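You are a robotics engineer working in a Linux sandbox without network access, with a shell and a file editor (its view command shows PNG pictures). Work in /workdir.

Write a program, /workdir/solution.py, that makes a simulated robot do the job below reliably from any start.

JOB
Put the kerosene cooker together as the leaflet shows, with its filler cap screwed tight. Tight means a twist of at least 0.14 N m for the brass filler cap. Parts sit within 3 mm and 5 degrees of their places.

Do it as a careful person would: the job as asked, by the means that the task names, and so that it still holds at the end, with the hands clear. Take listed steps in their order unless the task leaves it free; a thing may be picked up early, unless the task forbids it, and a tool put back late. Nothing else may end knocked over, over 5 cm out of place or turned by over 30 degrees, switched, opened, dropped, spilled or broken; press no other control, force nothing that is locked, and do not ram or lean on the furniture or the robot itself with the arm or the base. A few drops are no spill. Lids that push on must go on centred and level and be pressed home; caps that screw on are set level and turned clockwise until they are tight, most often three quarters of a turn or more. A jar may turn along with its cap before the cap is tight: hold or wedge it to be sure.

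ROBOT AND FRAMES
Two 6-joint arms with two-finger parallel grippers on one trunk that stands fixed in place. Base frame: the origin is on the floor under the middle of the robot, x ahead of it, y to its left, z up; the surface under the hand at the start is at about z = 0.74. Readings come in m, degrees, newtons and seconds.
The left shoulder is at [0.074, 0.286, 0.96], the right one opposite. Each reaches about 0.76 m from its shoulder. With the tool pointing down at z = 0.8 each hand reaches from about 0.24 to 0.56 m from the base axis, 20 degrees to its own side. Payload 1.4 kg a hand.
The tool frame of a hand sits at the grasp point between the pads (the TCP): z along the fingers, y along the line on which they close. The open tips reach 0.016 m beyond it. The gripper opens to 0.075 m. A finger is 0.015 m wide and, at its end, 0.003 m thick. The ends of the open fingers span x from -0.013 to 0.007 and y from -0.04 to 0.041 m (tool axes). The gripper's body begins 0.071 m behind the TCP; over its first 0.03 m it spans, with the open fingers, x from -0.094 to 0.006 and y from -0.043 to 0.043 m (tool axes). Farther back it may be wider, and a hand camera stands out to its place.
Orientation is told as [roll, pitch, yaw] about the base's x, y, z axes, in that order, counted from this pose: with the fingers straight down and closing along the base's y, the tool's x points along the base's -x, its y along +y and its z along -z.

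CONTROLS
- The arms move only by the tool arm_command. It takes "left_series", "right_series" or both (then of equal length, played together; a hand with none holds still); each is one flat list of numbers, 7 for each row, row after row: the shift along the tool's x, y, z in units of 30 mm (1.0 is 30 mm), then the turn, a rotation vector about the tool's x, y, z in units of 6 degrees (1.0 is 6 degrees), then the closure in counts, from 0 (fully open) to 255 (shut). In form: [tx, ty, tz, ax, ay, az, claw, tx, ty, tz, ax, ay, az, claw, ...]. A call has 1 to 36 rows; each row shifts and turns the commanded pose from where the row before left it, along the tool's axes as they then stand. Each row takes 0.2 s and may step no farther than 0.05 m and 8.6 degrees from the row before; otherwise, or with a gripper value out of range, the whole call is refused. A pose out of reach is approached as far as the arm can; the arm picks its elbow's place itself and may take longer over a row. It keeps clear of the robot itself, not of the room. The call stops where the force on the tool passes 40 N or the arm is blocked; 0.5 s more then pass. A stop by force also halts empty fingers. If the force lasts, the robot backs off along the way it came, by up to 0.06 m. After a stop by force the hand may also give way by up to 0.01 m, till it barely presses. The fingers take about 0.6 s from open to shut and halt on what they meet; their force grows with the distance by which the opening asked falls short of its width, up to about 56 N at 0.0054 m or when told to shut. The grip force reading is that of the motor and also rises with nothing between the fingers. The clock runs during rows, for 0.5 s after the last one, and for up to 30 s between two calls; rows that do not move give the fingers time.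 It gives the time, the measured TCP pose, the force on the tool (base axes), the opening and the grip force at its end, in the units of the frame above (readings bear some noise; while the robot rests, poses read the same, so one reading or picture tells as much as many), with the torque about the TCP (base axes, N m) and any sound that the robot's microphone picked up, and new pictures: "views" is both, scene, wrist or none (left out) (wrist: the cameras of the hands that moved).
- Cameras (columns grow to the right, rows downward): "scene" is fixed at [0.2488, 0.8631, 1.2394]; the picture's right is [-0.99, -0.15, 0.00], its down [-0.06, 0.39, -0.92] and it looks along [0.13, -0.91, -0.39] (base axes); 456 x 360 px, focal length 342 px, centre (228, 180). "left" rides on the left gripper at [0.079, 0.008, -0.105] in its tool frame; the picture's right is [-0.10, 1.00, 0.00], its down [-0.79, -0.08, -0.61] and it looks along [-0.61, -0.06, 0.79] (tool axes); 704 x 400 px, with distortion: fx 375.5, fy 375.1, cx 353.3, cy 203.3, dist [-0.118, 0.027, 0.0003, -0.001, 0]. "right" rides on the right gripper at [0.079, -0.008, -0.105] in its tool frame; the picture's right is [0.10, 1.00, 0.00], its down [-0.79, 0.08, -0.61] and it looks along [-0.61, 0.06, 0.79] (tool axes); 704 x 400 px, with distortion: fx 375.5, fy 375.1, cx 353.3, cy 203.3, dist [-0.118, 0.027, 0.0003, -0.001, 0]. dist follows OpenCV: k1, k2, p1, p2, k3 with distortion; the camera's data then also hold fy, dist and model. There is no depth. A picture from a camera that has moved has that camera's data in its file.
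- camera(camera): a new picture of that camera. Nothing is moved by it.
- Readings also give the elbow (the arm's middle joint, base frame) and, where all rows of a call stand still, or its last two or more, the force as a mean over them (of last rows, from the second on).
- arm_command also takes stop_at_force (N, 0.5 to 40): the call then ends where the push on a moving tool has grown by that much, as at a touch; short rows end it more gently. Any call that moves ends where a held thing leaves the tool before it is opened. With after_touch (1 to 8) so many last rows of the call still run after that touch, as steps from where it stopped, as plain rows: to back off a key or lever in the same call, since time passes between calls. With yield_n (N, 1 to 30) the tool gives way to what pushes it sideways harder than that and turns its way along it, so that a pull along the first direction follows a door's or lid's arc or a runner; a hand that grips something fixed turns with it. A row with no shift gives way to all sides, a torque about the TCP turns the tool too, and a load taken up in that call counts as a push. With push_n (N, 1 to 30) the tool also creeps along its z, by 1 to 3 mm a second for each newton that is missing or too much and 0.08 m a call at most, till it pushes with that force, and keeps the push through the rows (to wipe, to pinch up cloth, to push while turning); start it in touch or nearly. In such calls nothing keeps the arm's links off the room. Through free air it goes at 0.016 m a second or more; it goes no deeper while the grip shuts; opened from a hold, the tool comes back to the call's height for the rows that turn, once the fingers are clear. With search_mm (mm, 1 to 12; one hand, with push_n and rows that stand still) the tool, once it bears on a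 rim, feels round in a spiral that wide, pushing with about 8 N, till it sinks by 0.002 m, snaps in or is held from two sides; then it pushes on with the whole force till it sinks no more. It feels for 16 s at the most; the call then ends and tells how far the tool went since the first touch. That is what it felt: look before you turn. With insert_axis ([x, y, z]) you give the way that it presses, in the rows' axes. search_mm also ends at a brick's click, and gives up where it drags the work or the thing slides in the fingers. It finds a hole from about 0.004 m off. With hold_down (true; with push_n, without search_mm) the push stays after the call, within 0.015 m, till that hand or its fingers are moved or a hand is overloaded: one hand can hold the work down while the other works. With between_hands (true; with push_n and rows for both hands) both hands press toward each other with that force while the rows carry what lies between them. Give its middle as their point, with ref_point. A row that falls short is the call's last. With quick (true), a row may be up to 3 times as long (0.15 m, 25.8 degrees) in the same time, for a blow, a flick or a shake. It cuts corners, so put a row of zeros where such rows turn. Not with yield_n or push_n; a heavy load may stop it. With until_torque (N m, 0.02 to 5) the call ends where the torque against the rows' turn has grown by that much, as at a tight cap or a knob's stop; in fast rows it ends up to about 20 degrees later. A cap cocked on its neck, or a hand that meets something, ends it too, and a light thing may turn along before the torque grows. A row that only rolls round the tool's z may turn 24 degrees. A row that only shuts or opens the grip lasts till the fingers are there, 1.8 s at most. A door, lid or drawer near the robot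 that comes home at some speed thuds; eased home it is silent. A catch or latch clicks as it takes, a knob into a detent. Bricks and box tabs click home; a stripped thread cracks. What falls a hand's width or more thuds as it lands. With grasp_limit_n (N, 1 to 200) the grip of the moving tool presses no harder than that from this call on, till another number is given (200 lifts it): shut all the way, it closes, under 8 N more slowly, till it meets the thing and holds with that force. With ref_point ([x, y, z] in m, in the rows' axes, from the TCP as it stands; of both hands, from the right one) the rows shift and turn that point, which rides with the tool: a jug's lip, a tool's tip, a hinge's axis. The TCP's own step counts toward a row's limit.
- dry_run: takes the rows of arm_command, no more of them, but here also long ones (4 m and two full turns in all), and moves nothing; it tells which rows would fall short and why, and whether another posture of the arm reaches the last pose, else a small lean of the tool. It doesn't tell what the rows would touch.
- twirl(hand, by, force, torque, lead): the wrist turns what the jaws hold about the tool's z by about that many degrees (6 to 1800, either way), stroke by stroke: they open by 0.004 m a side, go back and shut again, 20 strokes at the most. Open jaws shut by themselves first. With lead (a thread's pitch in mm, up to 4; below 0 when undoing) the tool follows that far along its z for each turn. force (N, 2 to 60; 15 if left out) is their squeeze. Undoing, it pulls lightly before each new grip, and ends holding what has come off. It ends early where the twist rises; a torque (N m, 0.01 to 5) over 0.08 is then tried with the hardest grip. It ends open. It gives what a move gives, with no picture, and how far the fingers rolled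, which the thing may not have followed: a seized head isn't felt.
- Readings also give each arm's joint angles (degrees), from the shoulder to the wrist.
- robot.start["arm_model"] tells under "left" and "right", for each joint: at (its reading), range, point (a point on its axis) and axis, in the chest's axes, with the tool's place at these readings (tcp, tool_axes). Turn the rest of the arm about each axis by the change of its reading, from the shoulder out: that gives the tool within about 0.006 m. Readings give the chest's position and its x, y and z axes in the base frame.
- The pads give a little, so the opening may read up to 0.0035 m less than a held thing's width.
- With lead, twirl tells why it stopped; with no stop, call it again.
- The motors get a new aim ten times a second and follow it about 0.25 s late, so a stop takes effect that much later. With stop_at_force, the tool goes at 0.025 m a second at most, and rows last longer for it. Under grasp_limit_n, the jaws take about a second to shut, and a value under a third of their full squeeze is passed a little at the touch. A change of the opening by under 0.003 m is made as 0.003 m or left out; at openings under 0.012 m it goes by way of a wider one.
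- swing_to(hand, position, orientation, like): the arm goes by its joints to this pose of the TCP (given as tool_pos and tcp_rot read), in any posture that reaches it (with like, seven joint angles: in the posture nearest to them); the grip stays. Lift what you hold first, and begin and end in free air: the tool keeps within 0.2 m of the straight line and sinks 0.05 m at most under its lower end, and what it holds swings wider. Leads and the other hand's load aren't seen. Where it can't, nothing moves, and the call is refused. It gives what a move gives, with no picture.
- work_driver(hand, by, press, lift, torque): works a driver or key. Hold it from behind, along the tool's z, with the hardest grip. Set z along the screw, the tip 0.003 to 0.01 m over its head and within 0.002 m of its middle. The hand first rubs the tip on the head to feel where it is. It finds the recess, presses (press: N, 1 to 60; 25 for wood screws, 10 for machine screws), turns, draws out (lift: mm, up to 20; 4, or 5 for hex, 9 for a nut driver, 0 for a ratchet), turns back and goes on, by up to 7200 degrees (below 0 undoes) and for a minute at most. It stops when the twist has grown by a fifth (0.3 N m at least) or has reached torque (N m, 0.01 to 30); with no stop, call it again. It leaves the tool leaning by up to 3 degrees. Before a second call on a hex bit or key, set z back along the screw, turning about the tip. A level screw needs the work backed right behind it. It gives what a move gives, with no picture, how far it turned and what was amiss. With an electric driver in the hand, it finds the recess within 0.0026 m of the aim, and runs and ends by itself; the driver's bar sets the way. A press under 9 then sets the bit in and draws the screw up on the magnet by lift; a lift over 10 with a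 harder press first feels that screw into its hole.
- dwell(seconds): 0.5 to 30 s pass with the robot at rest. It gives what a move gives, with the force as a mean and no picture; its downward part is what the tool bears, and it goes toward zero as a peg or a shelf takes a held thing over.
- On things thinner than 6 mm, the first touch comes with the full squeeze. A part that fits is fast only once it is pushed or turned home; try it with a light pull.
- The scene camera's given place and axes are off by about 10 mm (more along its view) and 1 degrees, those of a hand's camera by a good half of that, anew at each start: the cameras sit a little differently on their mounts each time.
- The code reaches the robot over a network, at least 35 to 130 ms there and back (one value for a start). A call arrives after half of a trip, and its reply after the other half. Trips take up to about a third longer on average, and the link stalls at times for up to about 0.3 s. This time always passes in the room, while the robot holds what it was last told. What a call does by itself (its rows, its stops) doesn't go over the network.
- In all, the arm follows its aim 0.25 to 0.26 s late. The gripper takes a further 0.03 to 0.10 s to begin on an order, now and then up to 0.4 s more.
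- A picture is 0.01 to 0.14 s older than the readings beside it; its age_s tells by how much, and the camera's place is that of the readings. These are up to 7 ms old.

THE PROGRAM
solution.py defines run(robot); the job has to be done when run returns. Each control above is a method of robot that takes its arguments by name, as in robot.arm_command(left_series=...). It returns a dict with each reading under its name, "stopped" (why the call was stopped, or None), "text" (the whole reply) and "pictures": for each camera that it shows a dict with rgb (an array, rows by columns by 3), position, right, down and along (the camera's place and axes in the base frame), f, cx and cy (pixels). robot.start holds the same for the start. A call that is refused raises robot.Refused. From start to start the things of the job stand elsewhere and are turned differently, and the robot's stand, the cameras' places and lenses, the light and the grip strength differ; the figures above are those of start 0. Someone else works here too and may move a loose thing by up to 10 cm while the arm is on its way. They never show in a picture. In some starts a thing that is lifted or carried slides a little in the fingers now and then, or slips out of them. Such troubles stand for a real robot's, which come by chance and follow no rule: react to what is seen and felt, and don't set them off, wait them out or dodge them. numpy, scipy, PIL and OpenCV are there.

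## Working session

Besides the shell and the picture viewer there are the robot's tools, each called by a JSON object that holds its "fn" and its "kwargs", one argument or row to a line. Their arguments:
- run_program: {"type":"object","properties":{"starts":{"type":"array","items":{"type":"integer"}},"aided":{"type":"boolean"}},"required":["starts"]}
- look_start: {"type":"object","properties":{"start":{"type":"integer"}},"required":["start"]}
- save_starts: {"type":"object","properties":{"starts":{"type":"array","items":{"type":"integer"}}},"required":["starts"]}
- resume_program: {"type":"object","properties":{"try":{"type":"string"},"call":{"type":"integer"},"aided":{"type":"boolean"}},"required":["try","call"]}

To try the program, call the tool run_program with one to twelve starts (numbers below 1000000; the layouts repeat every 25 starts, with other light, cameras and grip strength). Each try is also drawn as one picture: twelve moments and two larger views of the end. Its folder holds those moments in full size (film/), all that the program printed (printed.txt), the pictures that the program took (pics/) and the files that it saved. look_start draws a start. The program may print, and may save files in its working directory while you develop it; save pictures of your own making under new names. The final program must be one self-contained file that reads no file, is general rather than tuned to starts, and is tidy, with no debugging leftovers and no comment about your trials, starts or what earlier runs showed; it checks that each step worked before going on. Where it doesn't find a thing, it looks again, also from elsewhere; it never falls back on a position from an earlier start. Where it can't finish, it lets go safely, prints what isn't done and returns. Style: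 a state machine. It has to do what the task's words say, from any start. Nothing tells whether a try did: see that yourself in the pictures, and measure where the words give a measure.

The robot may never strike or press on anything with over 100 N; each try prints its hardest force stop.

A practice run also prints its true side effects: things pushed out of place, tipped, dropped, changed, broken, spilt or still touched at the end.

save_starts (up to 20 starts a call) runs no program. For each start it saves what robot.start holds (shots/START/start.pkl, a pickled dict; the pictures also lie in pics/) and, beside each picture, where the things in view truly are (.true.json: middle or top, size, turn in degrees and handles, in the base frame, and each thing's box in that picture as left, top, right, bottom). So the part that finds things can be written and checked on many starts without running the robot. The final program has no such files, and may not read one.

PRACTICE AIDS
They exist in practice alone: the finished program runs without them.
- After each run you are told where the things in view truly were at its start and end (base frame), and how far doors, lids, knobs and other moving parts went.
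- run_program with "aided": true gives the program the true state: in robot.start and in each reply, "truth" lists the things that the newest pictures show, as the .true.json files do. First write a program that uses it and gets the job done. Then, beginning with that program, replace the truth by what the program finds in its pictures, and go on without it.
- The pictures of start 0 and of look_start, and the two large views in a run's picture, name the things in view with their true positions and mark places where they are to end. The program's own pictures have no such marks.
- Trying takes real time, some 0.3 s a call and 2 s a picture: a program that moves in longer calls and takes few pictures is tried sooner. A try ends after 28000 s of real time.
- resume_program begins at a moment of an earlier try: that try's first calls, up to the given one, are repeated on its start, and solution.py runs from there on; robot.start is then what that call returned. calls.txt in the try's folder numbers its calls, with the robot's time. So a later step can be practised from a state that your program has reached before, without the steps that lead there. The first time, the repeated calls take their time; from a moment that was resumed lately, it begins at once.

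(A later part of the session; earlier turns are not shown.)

```bash
cd /workdir && ls && wc -l src/* && cat build.sh && cat src/h_job.py
```

```text
bak
build.sh
d
lib.py
pics
runs
shots
solution.py
src
start0
tools
v
   226 src/a_geometry.py
   202 src/b_shapes.py
   178 src/c_vision.py
   388 src/d_world.py
   281 src/e_arm.py
   231 src/f_plan.py
   201 src/g_search.py
   626 src/h_job.py
  2333 total
#!/bin/bash
# build.sh [extra files]
cd /workdir; cat src/[a-z]_*.py > lib.py; cat lib.py "$@" > solution.py
# ---------------------------------------------------------------- the two arms together

# Poses of the left tool (place; heading, pitch, roll); the right one's are their mirror images.
HOME = ((0.27, 0.44, 1.0), (25, 15, 0))
SURVEY = [((0.36, 0.11, 1.02), (-25, 14, 0)), ((0.42, 0.2, 0.99), (-65, 22, 0)),
          ((0.33, 0.04, 0.99), (15, 16, 0)), ((0.27, 0.2, 0.99), (-12, 0, 0)),
          ((0.4, 0.3, 1.04), (4, 18, 0)), ((0.28, 0.39, 0.99), (0, 2, 0))]
RACK_HOLES = [shift(0.3455, y, 0.002) for y in (-0.105, -0.035, 0.035, 0.105)]
FOUND = {"support": 0.17, "leg": 0.12, "neck": 0.1, "board": 0.18, "drum": 0.4, "tank": 0.18}


def mirrored(side, place, angles):
    sign = 1 if side == "left" else -1
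    heading, pitch, roll = np.array(angles) * DEG
    return pose(leaning(sign * heading, pitch, sign * roll), np.array(place) * (1, sign, 1))


def least_score(kind):
    return FOUND.get(kind, 0.22)


def found(kind, score):
    return score > least_score(kind)


def demand(kind, score, frame):
    if not found(kind, score):
        raise Trouble(f"the {kind} is not to be seen")
    return frame


def bearing_of(view, point):
    ray = point - view.camera[:3, 3]
    return np.arctan2(ray[1], ray[0])


class Crew:
    """The two arms, their cameras and the estimate that they share."""

    def __init__(self, robot):
        self.world = World(robot.start)
        self.arms = {side: Arm(robot, self.world, side) for side in SIDES}
        for side in SIDES:
            self.world.fit_fingers(View(robot.start["pictures"][side], side, self.world.joints[side]))
        self.tank, self.board = self.world.add("tank"), self.world.add("board")

    def park(self, side):
        arm = self.arms[side]
        goal = solve_joints(side, mirrored(side, *HOME))
        if abs(goal - arm.joints).max() > 5 * DEG:
            arm.travel(goal)

    def snap(self, side, focus=None):
        """Takes a picture and updates the estimate, trying hardest for one thing."""
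        view = self.arms[side].photo()
        self.world.observe(view)
        if focus:
            self.world.follow(view, focus)
        for thing, score in view.scores.items():
            thing.missed = 0 if score >= SEEN else thing.missed + (score < 0.45 * SEEN)
        return view

    def look(self, side, marks, focus=None, **wishes):
        """Takes a picture of some points from a good place."""
        arm = self.arms[side]
        if arm.width > 2 * MM and not self.world.held(side):
            arm.claw = 255
        arm.travel(viewpoint(self.world, side, marks, **wishes))
        arm.rest()
        return self.snap(side, focus)

    def tour(self, stray):
        """Pictures of the whole table, from places that stray so far from the usual ones."""
        views = []
        for side in SIDES:
            self.arms[side].claw = 255
            self.park(side)
        for side, arm in self.arms.items():
            for place, angles in SURVEY:
                aim = mirrored(side, place, angles + self.world.chance.uniform(-stray, stray, 3) * (1, 0.4, 0))
                arm.travel(solve_joints(side, aim))
                arm.rest()
                views.append(self.snap(side))
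            self.park(side)
        return views

    def find_tank_and_board(self, views):
        """The tank's drum first shows how the arms err; then the rest can be told by its edges."""
        world, tank = self.world, self.tank
        tank.shape = SHAPES["drum"]
        try:
            world.put(tank, demand("drum", *Search(world, views).find_drum()), spread(20, 20, 0.3, 0.2, 0.2, 0))
            world.recall(views)
            for view in views:
                view.camera = world.camera(view.side, view.joints)
            search = Search(world, views)
            frame = demand("neck", *search.find_neck(world.frame_of(tank)))
        finally:
            tank.shape = SHAPES["tank"]
            world.lose(tank)
        world.put(self.board, demand("board", *search.find_board()), spread(6, 6, 0.2, 0.05, 0.05, 1))
        world.put(tank, frame, ON_LEVEL)
        world.recall(views)

    def spot(self, search, thing, around):
        """The likeliest place of a lost thing in the views of a search: score, pose and parent."""
        if not search.views:
            return 0, np.eye(4), None
        if thing is self.tank:
            score, frame = search.find("drum", around=around)
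            return score, search.find_neck(frame)[1], None
        options = [(*search.find(thing.kind, HOLDS[thing.kind].tilts, around), None)]
        for parent, seat in thing.homes:
            if parent.base is not None:
                frame = self.world.frame_of(parent) @ seat
                options.append((1.25 * search.rate(thing.kind, frame[None], 2)[0], frame, parent))
        return max(options, key=lambda option: option[0])

    def nearest_free(self, point):
        """The empty hand to look at a point with; the other one makes way."""
        free = [side for side in SIDES if not self.world.held(side)]
        side = min(free, key=lambda side: length(point - SHOULDER[side]))
        if other_side(side) in free:
            self.park(other_side(side))
        return side

    def tell_ends(self, cap):
        """Finds out which way round a loose cap lies: its shut end is an even disc, its bore is not."""
        disc = grid((-0.01, -0.01), (0.0101, 0.0101), MM)
        disc, spent = disc[length(disc) < 0.0098], []
        for _ in range(3):
            frame = self.world.frame_of(cap)
            side = self.nearest_free(frame[:3, 3])
            liked = UP + unit((SHOULDER[side] - frame[:3, 3]) * (1, 1, 0)) / 3
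            end = np.sign(frame[:3, 2] @ liked)
            face = np.c_[disc, np.full(len(disc), cap.shape.height * (end > 0))]
            view = self.look(side, carry(frame, face[::12]), cap, distance=0.16, spent=spent, ignore=[cap],
                             facing=end * frame[:3, 2] + 0.5 * liked)
            frame, spent = self.world.frame_of(cap), spent + [view.camera[:3, 3]]
            uneven = view.unevenness(carry(inverse(view.camera) @ frame, face))
            slant = angle_between(end * frame[:3, 2], view.camera[:3, 3] - frame[:3, 3])
            if uneven is not None and view.scores.get(cap, 0) >= SEEN and slant < 65 * DEG:
                if (uneven > 0.27) == (end > 0):
                    self.world.put(cap, cap.shape.flipped(frame), IN_SEAT)
                    self.snap(side, cap)
                return
        self.world.lose(cap)
        raise Trouble("the cap's ends are not to be told apart")

    def seek(self, thing, views=()):
        """Looks for a thing from one place after another, till a close look and another agree on it."""
        world, views, aimed = self.world, list(views), []
        world.lose(thing)
        kind = "drum" if thing is self.tank else thing.kind
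        for looks in range(16):
            search = Search(world, views)
            score, frame, parent = self.spot(search, thing, thing.last_place if looks < 5 else None)
            middle = carry(frame, thing.shape.middle)
            earlier = [view for place, view in aimed if length(middle - place) < 0.025]
            if earlier and found(thing.kind, score) and search.witnesses(kind, frame, least_score(thing.kind)) > 1:
                search.place(thing, frame, parent)
                world.recall(views[-2:])
                if kind == "cap" and parent is None:
                    self.tell_ends(thing)
                return
            likely = found(thing.kind, 1.6 * score) and len(earlier) < 2
            if likely:
                marks, last = thing.shape.marks(frame), earlier or views[-1:]
                wishes = {"distance": 0.17 + thing.shape.reach, "across": [bearing_of(last[0], middle)],
                          "spent": [last[0].camera[:3, 3]]}
            else:
                marks, wishes = search.unseen(thing.last_place), {"distance": 0.32, "elevation": 55 * DEG}
            views.append(self.look(self.nearest_free(marks.mean(0)), marks, **wishes))
            aimed += [(middle, views[-1])] if likely else []
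        raise Trouble(f"the {thing.kind} is not to be found")


# ---------------------------------------------------------------- the job

IN_HAND, SLID = spread(0.7, 0.7, 0.7, 0.8, 0.8, 0.8), spread(2, 2, 2, 2, 2, 2)
CAP_TRAVEL = 4.5 * MM
BINDING, TIGHT = 0.1, 0.23
TURN_SQUEEZE, TIGHT_SQUEEZE = 28, 44
TRIES = 8


class Step:
    """One part and its seat on the tank (mm)."""

    def __init__(self, thing, x, y, z):
        self.thing, self.hold, self.seat = thing, HOLDS[thing.kind], shift(x * MM, y * MM, z * MM)
        self.done, self.troubles = False, 0


class Job(Crew):
    """The state machine. Each state is a method that gives the next one."""

    def __init__(self, robot):
        super().__init__(robot)
        self.refused = robot.Refused
        leaflet = ([("cap", *NECK, 65), ("burner", 0, 0, 55), ("inner sleeve", 0, 0, 99),
                    ("outer sleeve", 0, 0, 99), ("jacket", 0, 0, 99)]
                   + [("leg", x, y, 57) for x, y, _ in SOCKETS] + [("support", 0, 0, 190)])
        self.steps = [Step(self.world.add(kind), *seat) for kind, *seat in leaflet]
        self.legs = [step for step in self.steps if step.thing.kind == "leg"]
        for step in self.steps:
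            step.thing.homes = [(self.tank, step.seat)]
        self.steps[0].thing.homes.append((self.tank, shift(z=-CAP_TRAVEL) @ self.steps[0].seat))
        for leg in self.legs:
            leg.thing.homes = ([(self.tank, other.seat) for other in self.legs]
                               + [(self.board, hole) for hole in RACK_HOLES])
        self.step, self.arm, self.trouble = self.steps[0], self.arms["left"], None
        self.grasp = self.way = self.aside = self.strokes = None
        self.misses, self.spent, self.squeeze = 0, [], TIGHT_SQUEEZE

    def run(self):
        state = self.survey
        while state:
            try:
                state = state()
            except (Trouble, self.refused) as trouble:
                self.trouble = str(trouble)
                self.step.troubles += 1
                state = self.recover if self.step.troubles < TRIES else self.finish

    # What the states have in common.

    @property
    def part(self):
        return self.step.thing

    @property
    def helper(self):
        return other_side(self.arm.side)

    @property
    def middle(self):
        return carry(self.world.frame_of(self.part), self.part.shape.middle)

    def seat(self, step):
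        """Where a part is to go. The support goes where the tops of the legs are."""
        seat = self.world.frame_of(self.tank) @ step.seat
        if step.thing.kind == "support" and all(leg.done for leg in self.legs):
            tops = [carry(inverse(seat) @ self.world.frame_of(leg.thing), (0, 0, 0.145)) @ (1, 1j, 0)
                    for leg in self.legs]
            eyes = [leg.seat[:3, 3] @ (1, 1j, 0) for leg in self.legs]
            seat = seat @ shift(np.mean(tops).real, np.mean(tops).imag) @ spin(np.angle(np.vdot(eyes, tops)))
        return seat

    def offset(self, step):
        """How a part is off its seat: aside at its foot, upward, and in angle."""
        frame = inverse(self.seat(step)) @ self.world.frame_of(step.thing)
        yaw = 0 if step.thing.shape.round else (np.arctan2(frame[1, 0], frame[0, 0]) + np.pi / 4) % (np.pi / 2) - np.pi / 4
        return length(frame[:2, 3]), frame[2, 3], max(tilt_of(frame), abs(yaw))

    def seated(self, step, within=2 * MM, angle=4 * DEG):
        aside, high, askew = self.offset(step)
        return aside < within and high < within and askew < angle

    def over_seat(self, height):
        """The tool's pose that holds the part at a height over its seat."""
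        return shift(z=height) @ self.seat(self.step) @ self.way @ inverse(self.part.base)

    def at_part(self, gap=None):
        """The tool's pose to grasp the loose part, or a gap short of the fingers reaching it."""
        frame = self.world.frame_of(self.part)
        outward, depth = way_in(self.part, frame, frame @ self.grasp)
        return pose(at=outward * (0 if gap is None else depth + gap)) @ frame @ self.grasp

    def measure(self, sigma):
        """Pictures the part with both cameras; tells in how many it shows."""
        self.world.doubt(self.part, sigma)
        own = self.snap(self.arm.side, self.part).scores.get(self.part, 0) >= SEEN
        return int(own) + (self.snap(self.helper, None if own else self.part).scores.get(self.part, 0) >= SEEN)

    def watch(self, marks, swept=()):
        """Has the helper look at the part and the tank from a new place, across the other's line of sight."""
        ray = self.world.camera(self.arm.side)[:3, 2]
        for wanted in (CLEAR, 0.5 * (CLEAR + SEEN), SEEN):
            focus = self.part if wanted < CLEAR and self.part.kind != "cap" else None
            view = self.look(self.helper, marks, focus, distance=0.2, elevation=30 * DEG,
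                             across=[np.arctan2(ray[1], ray[0])], spent=self.spent[-2:], ignore=[self.part],
                             swept=swept)
            self.spent.append(view.camera[:3, 3])
            anchors = [score for thing, score in view.scores.items()
                       if thing is not self.part and self.tank in (thing, thing.parent)]
            if view.scores.get(self.part, 0) >= wanted and max(anchors, default=0) >= SEEN:
                return True
        return False

    def watch_seat(self):
        """Has the helper look at the held part, and most of all at where its foot goes."""
        shape, low = self.part.shape, self.over_seat(self.step.hold.lead) @ self.part.base
        foot = shape.balls[shape.balls[:, 2] < 0.008, :3]
        foot = foot[np.linspace(0, len(foot) - 1, 10).astype(int)]
        self.watch(np.vstack([shape.marks(self.world.frame_of(self.part), 10), shape.marks(low, 16),
                              carry(low, foot), carry(shift(z=-0.01) @ low, foot)]))
        if self.tank.missed >= 3:
            raise Trouble("the tank is not where it was")

    def let_go(self, parent):
        """Opens the fingers round the part, which rests on something, and backs off."""
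        frame, arm = self.world.frame_of(self.part), self.arm
        outward, depth = way_in(self.part, frame, arm.tool)
        self.world.put(self.part, frame, SLID, parent)
        arm.way_out = outward * (depth + 0.015)
        arm.set_width(self.step.hold.opening)
        arm.back_off()

    def set_down(self, place):
        """Takes the held part to a free place on the board and leaves it there."""
        arm, part = self.arm, self.part
        arm.travel(arm.solve(shift(z=0.03) @ place @ inverse(part.base)))
        self.world.doubt(part, SLID)
        self.snap(arm.side, part)
        arm.settle(shift(z=0.008) @ place @ inverse(part.base), 1.5 * MM)
        arm.creep(shift(z=-MM) @ place @ inverse(part.base))
        arm.bear(-self.step.hold.weight, self.middle)
        self.let_go(None)
        self.world.lose(part)

    # The states.

    def survey(self):
        """Finds the tank, the board and every part."""
        world = self.world
        views = self.tour(min(8 * self.step.troubles, 16))
        self.find_tank_and_board(views)
        search = Search(world, views)
        for leg, hole in zip(self.legs, world.frame_of(self.board) @ np.array(RACK_HOLES)):
            if found("leg", search.rate("leg", hole[None], 2)[0]):
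                search.place(leg.thing, hole, self.board)
        unsure = []
        for thing in sorted(world.things, key=lambda thing: -thing.shape.radius):
            if thing.base is None:
                score, frame = search.find(thing.kind)
                if found(thing.kind, score) and thing.kind != "leg":
                    search.place(thing, frame)
                if thing.base is None or thing.kind == "cap" or tilt_of(frame) > 2 * DEG:
                    unsure.append(thing)
        for thing in unsure:
            self.seek(thing, views)
        return self.next_step

    def next_step(self):
        """Takes up the first step that is not done, once all loose things' places are known."""
        for thing in self.world.things:
            if thing.base is None or thing.missed >= 4 and thing.parent is None and thing is not self.board:
                self.seek(thing)
        self.step = next((step for step in self.steps if not step.done), self.step)
        if self.step.done:
            return self.inspect
        for leg in self.legs if self.step in self.legs else ():
            if not leg.done and length(self.seat(leg)[:2, 3] - self.world.frame_of(self.part)[:2, 3]) < 0.01:
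                leg.seat, self.step.seat = self.step.seat, leg.seat
        self.spent = []
        if self.part.parent is self.tank and self.seated(self.step):
            return self.take_cap if self.part.kind == "cap" else self.check
        return self.approach

    def choose_leg(self):
        """Pairs the loose legs with the free sockets, and gives this step the pair that lies farthest."""
        steps, hopeless = [leg for leg in self.legs if not leg.done], 40
        plans = [[plan_seating(self.world, leg.thing, self.world.frame_of(leg.thing), self.seat(socket))
                  for socket in steps] for leg in steps]
        costs = np.array([[plan[0] if plan else hopeless for plan in row] for row in plans])
        pair = max(zip(*linear_sum_assignment(costs)),
                   key=lambda pair: self.seat(steps[pair[1]])[0, 3] - (costs[pair] == hopeless))
        leg, socket = steps[pair[0]], steps[pair[1]]
        leg.thing, self.step.thing = self.step.thing, leg.thing
        socket.seat, self.step.seat = self.step.seat, socket.seat

    def approach(self):
        """Chooses a grasp and brings the open fingers over the part, making sure it is still there."""
        if self.step in self.legs:
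            self.choose_leg()
        world, part, seat = self.world, self.part, self.seat(self.step)
        frame = world.frame_of(part)
        _, side, turned, grasp, *aside = plan_seating(world, part, frame, seat) or plan_detour(world, part, seat)
        if turned[:3, 2] @ frame[:3, 2] < 0:
            frame = part.shape.flipped(frame)
            world.put(part, frame, IN_SEAT)
        self.arm, self.grasp = self.arms[side], inverse(frame) @ turned @ grasp
        self.aside = aside[0] @ inverse(turned) @ frame if aside else None
        self.reach_part()
        return self.pick

    def reach_part(self):
        """Brings the open fingers round the part. If it doesn't show on the way, looks for it first."""
        arm, world, part, opening = self.arm, self.world, self.part, self.step.hold.opening
        self.park(self.helper)
        world.doubt(part, spread(1, 1, 0.2, 0.2, 0.2, 1))
        for looked in (False, True):
            arm.claw = claw_for(opening)
            goals = world.joints_for(arm.side, np.array([self.at_part(gap) for gap in (0.06, 0.045, 0.03, 0.015)]))
            arm.travel(goals[np.minimum(Room(world, arm.side, opening).clearance(goals), 0.015).argmax()])
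            arm.rest()
            view = self.snap(arm.side, part)
            if looked or view.scores.get(part, 0) >= SEEN:
                break
            view = self.look(arm.side, part.shape.marks(world.frame_of(part)), part,
                             distance=0.15 + part.shape.reach, spent=[view.camera[:3, 3]])
            self.still_there(view, SEEN)
        arm.settle(self.at_part(0.008), 2 * MM)
        self.still_there(self.snap(arm.side, part), 0.45 * SEEN)
        arm.settle(self.at_part(0.004), 1.2 * MM)
        arm.way_out = (self.at_part(0.015) - self.at_part())[:3, 3]
        arm.creep(self.at_part(), 0.012)

    def still_there(self, view, least):
        if view.scores.get(self.part, SEEN / 2) < least:
            self.world.lose(self.part)
            raise Trouble(f"the {self.part.kind} is not where it was")

    def pick(self):
        """Shuts the fingers and lifts the part."""
        arm, world, part, hold = self.arm, self.world, self.part, self.step.hold
        self.snap(arm.side)
        frame = world.frame_of(part)
        arm.grip()
        if not max(hold.thick - 4 * MM, 0.4 * hold.thick) < arm.width < hold.thick + 3 * MM:
            world.lose(part)
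            arm.set_width(hold.opening)
            raise Trouble(f"the fingers did not close on the {part.kind} as they should")
        world.put(part, frame, spread(2, 2, 2, 1, 1, 1), arm.side)
        arm.way_out = 0.03 * UP
        arm.bear(hold.weight, self.middle)
        arm.back_off()
        self.snap(arm.side, part)
        return self.carry_over if self.aside is None else self.put_aside

    def put_aside(self):
        """Sets the part down on the board, to take it anew."""
        arm, part, place, self.aside = self.arm, self.part, self.aside, None
        if place is None:
            places = list(free_places(self.world, part, arm.side, inverse(part.base)))
            if not places:
                raise Trouble(f"no place to set the {part.kind} down")
            _, place = (best_stopover(self.world, part, self.seat(self.step), places)
                        or min(places, key=lambda pair: pair[0]))
        self.park(self.helper)
        self.set_down(place)
        return self.next_step

    def carry_over(self):
        """Brings the part over its seat."""
        arm, world, part, hold = self.arm, self.world, self.part, self.step.hold
        room = Room(world, arm.side, hold.opening, skip=[part], alone=True)
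        cost, frame = best_seating(room, part, self.seat(self.step), inverse(part.base), slack=1)
        if not np.isfinite(cost):
            return self.put_aside
        self.way, self.misses = inverse(self.seat(self.step)) @ frame, 0
        self.park(self.helper)
        gaps = (0.008, 0.015, 0.03)
        goals = world.joints_for(arm.side, np.array([self.over_seat(hold.clear + gap) for gap in gaps]))
        arm.travel(goals[max(np.sum(in_reach(arm.side, goals, 2 * DEG)) - 1, 0)])
        arm.rest()
        world.doubt(part, SLID)
        self.snap(arm.side, part)
        arm.settle(self.over_seat(hold.clear + 0.008), 2 * MM)
        self.watch_seat()
        return self.align

    def align(self):
        """Centres the part just over its seat, as both cameras see it."""
        arm, hold = self.arm, self.step.hold
        if self.offset(self.step)[1] > hold.lead + 0.02:
            arm.settle(self.over_seat(hold.clear + 0.004), 1.5 * MM)
            arm.way_out = hold.clear * UP
            arm.creep(self.over_seat(hold.lead + 0.006), 0.02)
            arm.resync()
        for rounds in range(6):
            arm.settle(self.over_seat(hold.lead + 0.004))
            seen = self.measure(IN_HAND)
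            aside, high, askew = self.offset(self.step)
            if seen == 2 and aside < (1 + 0.15 * rounds) * MM and askew < 1.5 * DEG:
                break
            if rounds in (1, 3) and (seen < 2 or rounds == 3):
                self.watch_seat()
        if not seen:
            raise Trouble(f"the {self.part.kind} does not show over its seat")
        return self.lower

    def lower(self):
        """Lets the part down; if it does not go home, lifts it to try again."""
        arm, hold = self.arm, self.step.hold
        arm.way_out = (hold.clear + 0.01) * UP
        arm.creep(self.over_seat(0))
        for force in (2, 5):
            arm.press(hold.weight + force, self.middle)
            if self.measure(IN_HAND) and self.seated(self.step, 1.7 * MM):
                return self.release
        self.misses += 1
        if self.misses > 3:
            raise Trouble(f"the {self.part.kind} does not go home")
        arm.creep(self.over_seat(hold.lead + 0.005), 0.012)
        arm.resync()
        self.measure(SLID)
        if self.misses > 1:
            self.watch_seat()
        return self.align

    def release(self):
        self.arm.bear(-self.step.hold.weight, self.middle)
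        self.let_go(self.tank)
        return self.check

    def check(self):
        """Makes sure that the part has stayed in its seat."""
        part = self.part
        if not self.measure(IN_HAND) and not self.watch(part.shape.marks(self.world.frame_of(part))):
            self.world.lose(part)
            raise Trouble(f"the {part.kind} did not stay in its seat")
        if not self.seated(self.step, 2.5 * MM):
            raise Trouble(f"the {part.kind} sits askew")
        self.step.done = part.kind != "cap"
        return self.next_step

    def turning(self, start, end):
        """The tool's poses round the cap, from one angle of a stroke to another."""
        grasp, first, _ = self.strokes
        angles = first - np.linspace(start, end, int(abs(end - start) / (7 * DEG)) + 2)
        return shift(z=self.offset(self.step)[1]) @ self.seat(self.step) @ spin(angles) @ grasp

    def stroke(self, squeeze, stops, limit):
        """Turns the cap from stop to stop, or till the twist passes a limit, and goes back open."""
        arm, twists = self.arm, []
        arm.grip(squeeze)
        if abs(arm.width - self.step.hold.thick) > 4 * MM:
            arm.set_width(self.step.hold.opening)
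            raise Trouble("the fingers did not close on the cap as they should")
        try:
            for start, end in itertools.pairwise(stops):
                arm.sweep(self.turning(start, end), 2)
                twists.append(arm.reply[arm.side + "_moment"][2])
                if twists[-1] > limit:
                    break
            arm.sweep(self.turning(end, end))
        finally:
            arm.set_width(self.step.hold.opening)
        self.world.doubt(self.part, spread(0.2, 0.2, 0.7, 0.2, 0.2, 0))
        if max(twists) > BINDING:
            self.world.doubt(self.tank, spread(2, 2, 0, 0, 0, 3))
        self.snap(self.helper, self.tank)
        arm.sweep(self.turning(end, 0))
        self.misses += 1
        if self.misses > 24:
            raise Trouble("the cap does not get tight")
        return twists

    def take_cap(self):
        """Brings the open fingers round the cap on the neck, with the helper watching."""
        world, cap = self.world, self.part
        side, *self.strokes = plan_strokes(world, cap, self.seat(self.step))
        self.arm, self.grasp = self.arms[side], inverse(world.frame_of(cap)) @ self.turning(0, 0)[0]
        self.reach_part()
        self.watch(cap.shape.marks(world.frame_of(cap)), self.arm.solve(self.turning(0, self.strokes[2])[::-3]))
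        self.misses = 0
        return self.screw

    def screw(self):
        """Runs the cap down its thread, a stroke at a time, till the twist rises."""
        twists = self.stroke(TURN_SQUEEZE, np.linspace(0, self.strokes[2], 4), BINDING)
        return self.tighten if twists[-1] > BINDING else self.screw

    def tighten(self):
        """Turns on in small steps with a harder grip, till the twist holds and the cap is seen to be down."""
        twist = np.mean(sorted(self.stroke(self.squeeze, np.arange(9) * 3 * DEG, np.inf))[-3:])
        if twist < BINDING:
            return self.screw
        if twist < TIGHT:
            self.squeeze += 6
            return self.tighten
        self.arm.back_off()
        self.measure(IN_SEAT)
        if self.offset(self.step)[1] > -CAP_TRAVEL / 3 or not self.seated(self.step):
            raise Trouble("the cap binds before it is down")
        self.step.done = True
        return self.next_step

    def inspect(self):
        """Looks at the finished cooker from both sides."""
        marks = np.vstack([step.thing.shape.marks(self.world.frame_of(step.thing), 5) for step in self.steps])
        for step in self.steps:
            self.world.doubt(step.thing, IN_HAND)
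        for side in SIDES:
            self.park(other_side(side))
            self.look(side, marks, distance=0.3, elevation=35 * DEG, ignore=self.world.things)
        for step in self.steps:
            step.done = self.seated(step, 3 * MM, 5 * DEG)
        self.trouble = "not all parts sit in their places"
        return self.finish

    def recover(self):
        """Gets the hands into the open after trouble, and goes on from what is known."""
        for arm in self.arms.values():
            arm.resync()
            arm.back_off()
        if self.board.base is None:
            return self.survey
        if self.tank.missed >= 3 or self.tank.base is None:
            self.seek(self.tank)
        if self.world.held(self.arm.side):
            self.aside = None
            return self.put_aside if self.step.troubles == TRIES - 3 else self.carry_over
        if self.step.troubles > 1 and self.step.troubles % 2:
            self.world.lose(self.part)
        return self.next_step

    def finish(self):
        """Sets down what is held, takes the hands clear and tells what is not done."""
        chores = [arm.back_off for arm in self.arms.values()]
        if self.world.held(self.arm.side):
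            self.aside = None
            chores.append(self.put_aside)
        for chore in chores + [functools.partial(self.park, side) for side in (self.arm.side, self.helper)]:
            try:
                chore()
            except (Trouble, self.refused) as trouble:
                print(f"While clearing up: {trouble}.")
        left = [step.thing.kind for step in self.steps if not step.done]
        print(f"Not done: {', '.join(left)}; {self.trouble}." if left else "The cooker is assembled, its cap tight.")


def run(robot):
    Job(robot).run()
```

```bash
cd /workdir && cat src/a_geometry.py src/b_shapes.py
```

```text
"""Assembles the kerosene cooker with two arms and their hand cameras.

Models of the parts are matched to the edges in each picture. One Kalman filter keeps the poses
of the parts together with the errors of the arms and of the camera mounts. Grasps, viewpoints
and paths are chosen against that model, and a state machine runs and checks the steps.
Lengths are in metres and angles in radians, except in the tables of sizes (mm, degrees).
"""
import functools
import itertools

import cv2
import numpy as np
from scipy.optimize import linear_sum_assignment
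from scipy.sparse.csgraph import dijkstra
from scipy.spatial.transform import Rotation

MM = 1e-3
DEG = np.pi / 180
UP = np.array([0.0, 0.0, 1.0])
SIDES = ("left", "right")


class Trouble(Exception):
    """A step did not work out; the message says how."""


# ---------------------------------------------------------------- geometry

def length(v):
    return np.linalg.norm(v, axis=-1)


def unit(v):
    return v / np.maximum(length(v), 1e-12)[..., None]


def skew(v):
    return np.array([[0, -v[2], v[1]], [v[2], 0, -v[0]], [-v[1], v[0], 0]])


def turn(axis, angle):
    """Rotation about a unit axis; an array of angles gives a stack."""
    k, angle = skew(axis), np.asarray(angle, float)[..., None, None]
    return np.eye(3) + np.sin(angle) * k + (1 - np.cos(angle)) * (k @ k)


def rotation(vector):
    return turn(unit(np.asarray(vector, float)), length(vector))


def pose(rot=np.eye(3), at=(0, 0, 0)):
    rot, at = np.asarray(rot), np.asarray(at)
    out = np.zeros(np.broadcast_shapes(rot.shape[:-2], at.shape[:-1]) + (4, 4))
    out[..., :3, :3], out[..., :3, 3], out[..., 3, 3] = rot, at, 1
    return out


def shift(x=0.0, y=0.0, z=0.0):
    return pose(at=(x, y, z))


def spin(angle):
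    return pose(turn(UP, angle))


def inverse(frame):
    rot = np.swapaxes(frame[..., :3, :3], -1, -2)
    return pose(rot, -(rot @ frame[..., :3, 3:])[..., 0])


def carry(frame, points):
    """Points (or one point) of a frame, told in its parent."""
    points = np.asarray(points, float)
    at = frame[..., :3, 3] if points.ndim == 1 else frame[..., None, :3, 3]
    return points @ np.swapaxes(frame[..., :3, :3], -1, -2) + at


def nudge(twist):
    """The pose for a shift and a rotation vector."""
    return pose(rotation(twist[3:]), twist[:3])


def twist_of(frame):
    return np.r_[frame[:3, 3], Rotation.from_matrix(frame[:3, :3]).as_rotvec()]


def adjoint(frame):
    """Takes a twist from a frame to its parent."""
    rot = frame[:3, :3]
    return np.block([[rot, skew(frame[:3, 3]) @ rot], [np.zeros((3, 3)), rot]])


def angle_between(a, b):
    return np.arctan2(length(np.cross(a, b)), np.sum(a * b, axis=-1))


def swing(a, b):
    """The least rotation that takes direction a to direction b."""
    return turn(unit(np.cross(a, b)), angle_between(a, b))


def spread(x, y, z, roll, pitch, yaw):
    """Standard deviations of a pose from mm and degrees."""
    return np.array([x * MM, y * MM, z * MM, roll * DEG, pitch * DEG, yaw * DEG])


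# ---------------------------------------------------------------- the robot's build

DOWN = np.diag([-1.0, 1.0, -1.0])
SHOULDER = {"left": np.array([0.06, 0.3, 0.96]), "right": np.array([0.06, -0.3, 0.96])}
JOINT_AXES = np.array([(0, 0, 1), (0, 1, 0), (0, 1, 0), (0, 1, 0), (-1, 0, 0), (0, 0, -1)], float)
JOINT_POINTS = np.array([(0, 0, 0), (20, 0, 0), (20, 0, 264), (265, 0, 324), (265, 0, 250),
                         (265, 0, 250)]) * MM
JOINT_ZERO = np.array([0, 0, 90, 90, 90, 0]) * DEG
JOINT_LOW = np.array([-110, -60, 28, -85, 6, -115]) * DEG
JOINT_HIGH = np.array([110, 115, 170, 85, 174, 115]) * DEG
WRIST_TO_TCP = np.array([44, 0, 166.3]) * MM
CAMERA_AT = np.array([79, 0, -105]) * MM
OPEN = 75 * MM


def chain(side, q):
    """Tool pose, joint places and joint axes for joint angles, or for a stack of them."""
    rot = np.broadcast_to(np.eye(3), q.shape[:-1] + (3, 3))
    origin, places, axes = SHOULDER[side], [], []
    for j, (axis, point) in enumerate(zip(JOINT_AXES, JOINT_POINTS)):
        places.append(origin + rot @ point)
        axes.append(rot @ axis)
        rot = rot @ turn(axis, q[..., j] - JOINT_ZERO[j])
        origin = places[-1] - rot @ point
    rot = rot @ DOWN
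    return pose(rot, places[-1] + rot @ WRIST_TO_TCP), np.stack(places, -2), np.stack(axes, -2)


def solve_joints(side, tool):
    """Joint angles for tool poses; NaN where the arm is too short."""
    wrist = carry(tool, -WRIST_TO_TCP) - SHOULDER[side]
    heading = np.arctan2(wrist[..., 1], wrist[..., 0])
    rot = turn(UP, -heading) @ tool[..., :3, :3]
    pitch = np.arctan2(rot[..., 0, 2], -rot[..., 2, 2])
    out = length(wrist[..., :2]) - 0.02 - 0.074 * np.sin(pitch)
    high = wrist[..., 2] + 0.074 * np.cos(pitch)
    upper, fore, span = 0.264, np.hypot(0.245, 0.06), np.hypot(out, high)
    span = np.where((span < upper + fore) & (span > 0.05), span, np.nan)
    lift = np.arctan2(out, high) - np.arccos((upper**2 + span**2 - fore**2) / (2 * upper * span))
    bend = np.arccos((span**2 - upper**2 - fore**2) / (2 * upper * fore)) + np.arctan2(0.06, 0.245)
    ahead = np.cos(pitch)[..., None] * rot[..., 0, :] + np.sin(pitch)[..., None] * rot[..., 2, :]
    return np.stack([heading, lift, bend, np.pi - pitch - lift - bend,
                     np.arccos(np.clip(rot[..., 1, 2], -1, 1)),
                     np.arctan2(ahead[..., 1], -ahead[..., 0])], -1)


def jacobian(side, q):
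    """Twists of the tool about the base's origin, one column for each joint."""
    _, places, axes = chain(side, q)
    return np.c_[np.cross(places, axes), axes].T


def levers(side, q):
    """Lever of the hand's weight about each joint."""
    tool, places, axes = chain(side, q)
    weight = carry(tool, (-0.04, 0, -0.13))[..., None, :]
    return np.sum(np.cross(weight - places, -UP) * axes, -1)


def leaning(heading, pitch, roll=0.0):
    """Tool orientation: fingers down, leant forward by pitch toward a heading."""
    return turn(UP, heading) @ turn((1, 0, 0), roll) @ turn((0, -1, 0), pitch) @ DOWN


def corners(x, y, z):
    return np.array(list(itertools.product(x, y, z)), float)


# A finger in the tool frame, with y counted outward from its pad.
FINGER_PIECES = [np.array(piece, float) * MM for piece in (
    [(6, -1, 16.5), (6, 2.7, 16.5), (2, -1, 17), (-8, -1, 13.5), (-8, 2.5, 13.5), (6, 7.6, -12),
     (6, 0.5, -12), (-30, 7.6, -12), (-30, 0.5, -12)],
    [(6, 7.6, -12), (6, 0.5, -12), (-30, 7.6, -12), (-30, 0.5, -12), (7, 21, -45), (7, 24, -62),
     (6, 2, -62), (-49, 1, -30), (-49, 15, -30), (-60, 2, -62), (-60, 24, -62)],
    [(-49, 1, -30), (-49, 15, -30), (-85, 2, -49), (-85, 22, -49), (-94, 2, -66), (-94, 24, -66),
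     (-60, 2, -62), (-60, 24, -62)])]
FINGER_EDGES = np.array([[(5.9, 2.6, 16.5), (6.1, 7.6, -12.1)],
                         [(6.1, 7.6, -12.1), (7.1, 20.4, -45.4)],
                         [(5.9, -0.7, 13.4), (6.2, 2.8, -47.7)],
                         [(-7.6, -0.2, 13.4), (-36.9, 1.0, -20.9)],
                         [(5.9, -0.7, 13.4), (-7.6, -0.2, 13.4)]]) * MM
PALM = corners((-94, 7), (-55, 55), (-95, -62)) * MM


def on_finger(points, sign, width):
    return (points + (0, width / 2, 0)) * (1, sign, 1)


def finger_balls():
    """Balls (x, y, z, radius) that fill one finger."""
    balls = []
    for z in (14, 10, 5, 0, -6, -13, -21, -30, -40, -52):
        half = np.interp(-z, (-16, 12, 45, 62), (1.4, 3.8, 10.5, 12))
        back = np.interp(-z, (-16, -13, 30, 49, 55), (-2, -8, -49, -85, -94))
        count = int((6 - back) / (half + 4)) + 2
        balls += [(x, half, z, half) for x in np.linspace(back + half, 6.5 - half, count)]
    return np.array(balls) * MM


FINGER_BALLS = finger_balls()
HAND_BALLS = np.array(
    [(x, y, -80, 20) for x in (-78, -55, -32, -10) for y in (-36, -12, 12, 36)]
    + [(-44, 0, z, 36) for z in (-115, -145, -175)]
    + [(85, 0, -113, 33), (55, 0, -125, 12), (30, 0, -130, 12), (5, 0, -135, 12)]) * MM


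def hand_balls(width):
    fingers = [np.c_[on_finger(FINGER_BALLS[:, :3], sign, width), FINGER_BALLS[:, 3]]
               for sign in (1, -1)]
    return np.vstack(fingers + [HAND_BALLS])


def link_balls(places):
    """Balls along the upper arm, the forearm and the wrist."""
    centres = [places[..., j, :] + t * (places[..., j + 1, :] - places[..., j, :])
               for j, count in ((1, 4), (2, 6), (3, 2)) for t in np.arange(1, count + 1) / count]
    centres = np.stack(centres, -2)
    return np.concatenate([centres, np.full(centres.shape[:-1] + (1,), 0.045)], -1)


# ---------------------------------------------------------------- shapes of the parts

BOX_SIGNS = corners((-1, 1), (-1, 1), (-1, 1))


class Shape:
    """A part made of lathed profiles and boxes, standing on its origin with z as its axis.

    lathes: (x, y, [(radius, z), ...]), each profile counter-clockwise.
    boxes: (x, y, heading, length, width, bottom, top).
    bulk: tubes (x, y, inner radius, outer radius, bottom, top) that hold the lathes, for collisions.
    """

    def __init__(self, lathes=(), boxes=(), bulk=()):
        self.lathes = [(np.array([x, y, 0]) * MM, np.array(line) * MM) for x, y, line in lathes]
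        self.boxes = [(pose(turn(UP, heading * DEG), np.array([x, y, (low + high) / 2]) * MM),
                       np.array([long, wide, high - low]) * MM / 2)
                      for x, y, heading, long, wide, low, high in boxes]
        self.bulk = np.array(bulk, float).reshape(-1, 6) * MM
        self.balls = self._balls()
        low, high = self.balls[:, :3].min(0), self.balls[:, :3].max(0)
        self.middle = (low + high) / 2
        self.reach = (length(self.balls[:, :3] - self.middle) + self.balls[:, 3]).max()
        self.height = max([top for *_, top in self.bulk] + [f[2, 3] + h[2] for f, h in self.boxes])
        self.radius = (length(self.balls[:, :2]) + self.balls[:, 3]).max()
        self.round = not boxes and not any(at.any() for at, _ in self.lathes)
        self.leeway = 0.2 * MM / np.array([self.radius, self.radius, self.height])
        self.samples, self.sketched = int(40 + 300 * self.radius), {}

    def _balls(self):
        balls = []
        for x, y, _, radius, low, high in self.bulk:
            size = min(radius, (high - low) / 2, 7 * MM if radius < 10 * MM else 3 * MM)
            around = np.linspace(0, 2 * np.pi, int(2 * np.pi * (radius - size) / 0.013) + 2)[1:]
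            for z in np.linspace(low + size, high - size, int((high - low) / 0.014) + 2):
                balls += [(x + (radius - size) * np.cos(a), y + (radius - size) * np.sin(a), z, size)
                          for a in around]
        for frame, half in self.boxes:
            balls += [(*point, 0) for point in carry(frame, BOX_SIGNS * half)]
        return np.array(balls)

    def marks(self, frame, count=24):
        """A few points spread over the part at a pose."""
        return carry(frame, self.balls[np.linspace(0, len(self.balls) - 1, count).astype(int), :3])

    def flipped(self, frame):
        """The pose that fills the same place the other way up."""
        return frame @ pose(turn((1, 0, 0), np.pi), (0, 0, self.height))

    def distance(self, points):
        """Signed distance of points from the part's bulk."""
        gaps = [np.stack([abs(np.hypot(points[..., 0] - x, points[..., 1] - y) - mid) - (outer - mid),
                          abs(points[..., 2] - (low + high) / 2) - (high - low) / 2], -1)
                for x, y, inner, outer, low, high in self.bulk
                for mid in [(inner + outer) / 2 if inner else 0]]
        gaps += [abs(carry(inverse(frame), points)) - half for frame, half in self.boxes]
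        return np.min([length(np.maximum(gap, 0)) + np.minimum(gap.max(-1), 0) for gap in gaps], 0)

    def edges(self, eye, step):
        """Points and directions along the rims, creases and contours that face an eye."""
        found = [piece for at, line in self.lathes for piece in lathe_edges(at, line, eye, step)]
        found += [piece for frame, half in self.boxes for piece in box_edges(frame, half, eye, step)]
        return np.vstack([p for p, _ in found]), unit(np.vstack([t for _, t in found]))

    def first_hit(self, points, ways):
        """How far each ray goes till it meets the part, leaving out its first millimetre."""
        hits = [lathe_hit(line, points - at, ways) for at, line in self.lathes]
        for frame, half in self.boxes:
            local, along = carry(inverse(frame), points), ways @ frame[:3, :3] + 1e-12
            a, b = (-half - local) / along, (half - local) / along
            enter = np.maximum(np.minimum(a, b).max(1), MM)
            hits.append(np.where(enter < np.maximum(a, b).min(1), enter, np.inf))
        return np.min(hits, 0)

    def hides(self, points, eye):
        """Whether the part lies between each point and an eye."""
        return self.first_hit(points, unit(eye - points)) < length(eye - points)

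    def sketches(self, eyes):
        """For each eye, a fixed count of visible edge points with their directions."""
        away = eyes - self.middle
        keys = np.round(np.c_[5 * unit(away), 2.5 * np.log(length(away))]).astype(int)
        keys, which = np.unique(keys, axis=0, return_inverse=True)
        for key in {*map(tuple, keys)} - {*self.sketched}:
            eye = self.middle + unit(np.array(key[:3]) + 0.01) * np.exp(key[3] / 2.5)
            points, tangents = self.edges(eye, self.reach / 14)
            shown = np.nonzero(~self.hides(points, eye))[0]
            shown = shown[np.linspace(0, len(shown) - 1, self.samples).astype(int)]
            self.sketched[key] = np.c_[points[shown], tangents[shown]]
        found = np.array([self.sketched[tuple(key)] for key in keys])[which.ravel()]
        return found[..., :3], found[..., 3:]


def lathe_edges(at, line, eye, step):
    eye = eye - at
    bearing, run = np.arctan2(eye[1], eye[0]), np.diff(line, axis=0)
    normal = unit(np.c_[run[:, 1], -run[:, 0]])
    sway = normal[:, 0] * np.hypot(eye[0], eye[1])
    limit = normal[:, 0] * line[:-1, 0] - normal[:, 1] * (eye[2] - line[:-1, 1])
    for i, (radius, z) in enumerate(line):
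        if radius < 0.1 * MM:
            continue
        count = max(12, int(2 * np.pi * radius / step))
        around = (np.arange(count) + 0.5) * 2 * np.pi / count
        faces = [max(i - 1, 0), min(i, len(run) - 1)]
        front = sway[faces, None] * np.cos(around) > limit[faces, None]
        convex = np.linalg.det(run[faces]) > -1e-12
        around = bearing + around[front.any(0) if convex else front.all(0)]
        cos, sin, zero = np.cos(around), np.sin(around), np.zeros(len(around))
        yield at + np.c_[radius * cos, radius * sin, zero + z], np.c_[-sin, cos, zero]
    for i in np.nonzero((normal[:, 0] > 0.1) & (abs(limit) < sway))[0]:
        count = int(length(run[i]) / step + 0.5)
        radius, z = (line[i] + (np.arange(count)[:, None] + 0.5) / max(count, 1) * run[i]).T
        for around in bearing + np.array([-1, 1]) * np.arccos(limit[i] / sway[i]):
            cos, sin = np.cos(around), np.sin(around)
            yield (at + np.c_[radius * cos, radius * sin, z],
                   np.tile([run[i, 0] * cos, run[i, 0] * sin, run[i, 1]], (count, 1)))


def box_edges(frame, half, eye, step):
    eye = carry(inverse(frame), eye)
    for signs, axis in itertools.product(BOX_SIGNS, range(3)):
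        if signs[axis] < 0 and np.delete(signs * eye > half, axis).any():
            count = int(2 * half[axis] / step + 0.5)
            points = np.tile(signs * half, (count, 1))
            points[:, axis] += (np.arange(count) + 0.5) / max(count, 1) * 2 * half[axis]
            yield carry(frame, points), np.tile(frame[:3, axis], (count, 1))


def lathe_hit(line, points, ways):
    """How far rays go till they meet a lathed profile."""
    rise = np.where(abs(ways[:, 2]) < 1e-6, 1e-6, ways[:, 2])
    a = np.sum(ways[:, :2] ** 2, 1) + 1e-12
    b, c = np.sum(points[:, :2] * ways[:, :2], 1), np.sum(points[:, :2] ** 2, 1)
    ends = (np.array([[line[:, 1].min() - 1e-5], [line[:, 1].max() + 1e-5]]) - points[:, 2]) / rise
    first, last = np.maximum(ends.min(0), MM), ends.max(0)
    t = np.clip(-b / a, first, last)
    near = (first < last) & ((a * t + 2 * b) * t + c < line[:, 0].max() ** 2)
    hits = np.full(len(points), np.inf)
    if near.any():
        a, b, c, rise = a[near], b[near], c[near], rise[near]
        radius, (widen, climb) = line[:-1, :1], np.diff(line, axis=0).T[:, :, None]
        u, v = (line[:-1, 1:] - points[near, 2]) / rise, (climb + 1e-7) / rise
        qa, qb = a * v * v - widen**2 + 1e-20, (a * u + b) * v - radius * widen
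        root = qb * qb - qa * ((a * u + 2 * b) * u + c - radius**2)
        along = (np.multiply.outer((-1, 1), np.sqrt(np.maximum(root, 0))) - qb) / qa
        t = u + v * along
        hits[near] = np.where((root >= 0) & (along > 0) & (along < 1) & (t > MM), t, np.inf).min((0, 1))
    return hits


def ring(inner, outer, low, high):
    return [(inner, low), (outer, low), (outer, high), (inner, high), (inner, low)]


def tube(inner, outer, height):
    return Shape([(0, 0, ring(inner, outer, 0, height))], bulk=[(0, 0, inner, outer, 0, height)])


def circle(radius, first):
    """Four places round an axis, with their bearings."""
    return [(radius * np.cos(a * DEG), radius * np.sin(a * DEG), a) for a in first + np.arange(4) * 90]


SOCKETS = circle(78, 45)
NECK = (0, -76)
KNOB = [(6.9, 76), (5, 78), (0, 78)]
DRUM = (0, 0, [(0, 0), (90, 0), (95, 5), (95, 51), (91, 55), (42.9, 55), (42.9, 64.1), (40.7, 62),
               (40.7, 55), (0, 55)])
SHAPES = {
    "board": Shape(boxes=[(0, 0, 0, 860, 340, -12, 0), (345.5, 0, 90, 241, 32, 0, 16)]),
    "drum": Shape([DRUM], bulk=[(0, 0, 0, 95, 0, 55)]),
    "neck": Shape([(0, 0, [(9.4, 0), (9.4, 15), (0, 15)])], bulk=[(0, 0, 0, 9.4, 0, 15)]),
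    "tank": Shape(
        [DRUM, (*NECK, [(9.4, 55), (9.4, 70), (0, 70)])]
        + [(x, y, [(8.4, 55), (8.4, 71), (6.2, 71), (4.2, 69), (4.2, 55)]) for x, y, _ in SOCKETS],
        bulk=[(0, 0, 0, 95, 0, 55), (0, 0, 40.7, 43, 55, 64), (*NECK, 0, 9.4, 55, 70)]
        + [(x, y, 0, 8.4, 55, 71) for x, y, _ in SOCKETS]),
    "cap": Shape([(0, 0, [(9.8, 0), (13.5, 0), (13.5, 18.2), (12, 20), (0, 20)]),
                  (0, 0, [(0, 10), (9.8, 10), (9.8, 0)])],
                 bulk=[(0, 0, 0, 13.5, 0, 20)]),
    "burner": Shape(
        [(0, 0, [(0, 0), (39.8, 0), (39.8, 10), (0, 10)]),
         (0, 0, [(0, 41), (51.8, 41), (51.8, 44), (46.2, 44), (43.4, 51), (43.4, 44), (35.2, 44),
                 (32.6, 51), (32.6, 44), (20.5, 44), (20.5, 49), (17.5, 52), (6.9, 52)] + KNOB)],
        bulk=[(0, 0, 0, 39.8, 0, 40), (0, 0, 0, 52, 40, 44), (0, 0, 0, 44, 44, 52),
              (0, 0, 0, 6.9, 52, 78)]),
    "inner sleeve": Shape(
        [(0, 0, [(0, 0), (23.7, 0), (23.7, 58), (26.7, 58), (26.7, 61), (6.9, 61)] + KNOB)],
        bulk=[(0, 0, 0, 23.7, 0, 57), (0, 0, 0, 26.7, 57, 61), (0, 0, 0, 6.9, 61, 78)]),
    "outer sleeve": tube(36.2, 38.3, 74.2),
    "jacket": tube(47.6, 49.5, 90),
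    "leg": Shape([(0, 0, [(0, 0), (2.4, 0), (3.8, 1.5), (3.8, 14), (6.45, 14), (6.45, 133),
                          (3.8, 133), (3.8, 145.5), (2.4, 147), (0, 147)])],
                 bulk=[(0, 0, 0, 3.9, 0, 147), (0, 0, 0, 6.5, 14, 133)]),
    "support": Shape(
        [(0, 0, ring(60, 72, 0, 12.8))] + [(x, y, ring(4.7, 9.3, 0, 12.8)) for x, y, _ in SOCKETS],
        [(x, y, a, 39, 4.9, 13.2, 26) for x, y, a in circle(56.2, 0)],
        bulk=[(0, 0, 60, 72, 0, 13)] + [(x, y, 0, 9.3, 0, 13) for x, y, _ in SOCKETS]),
}
```

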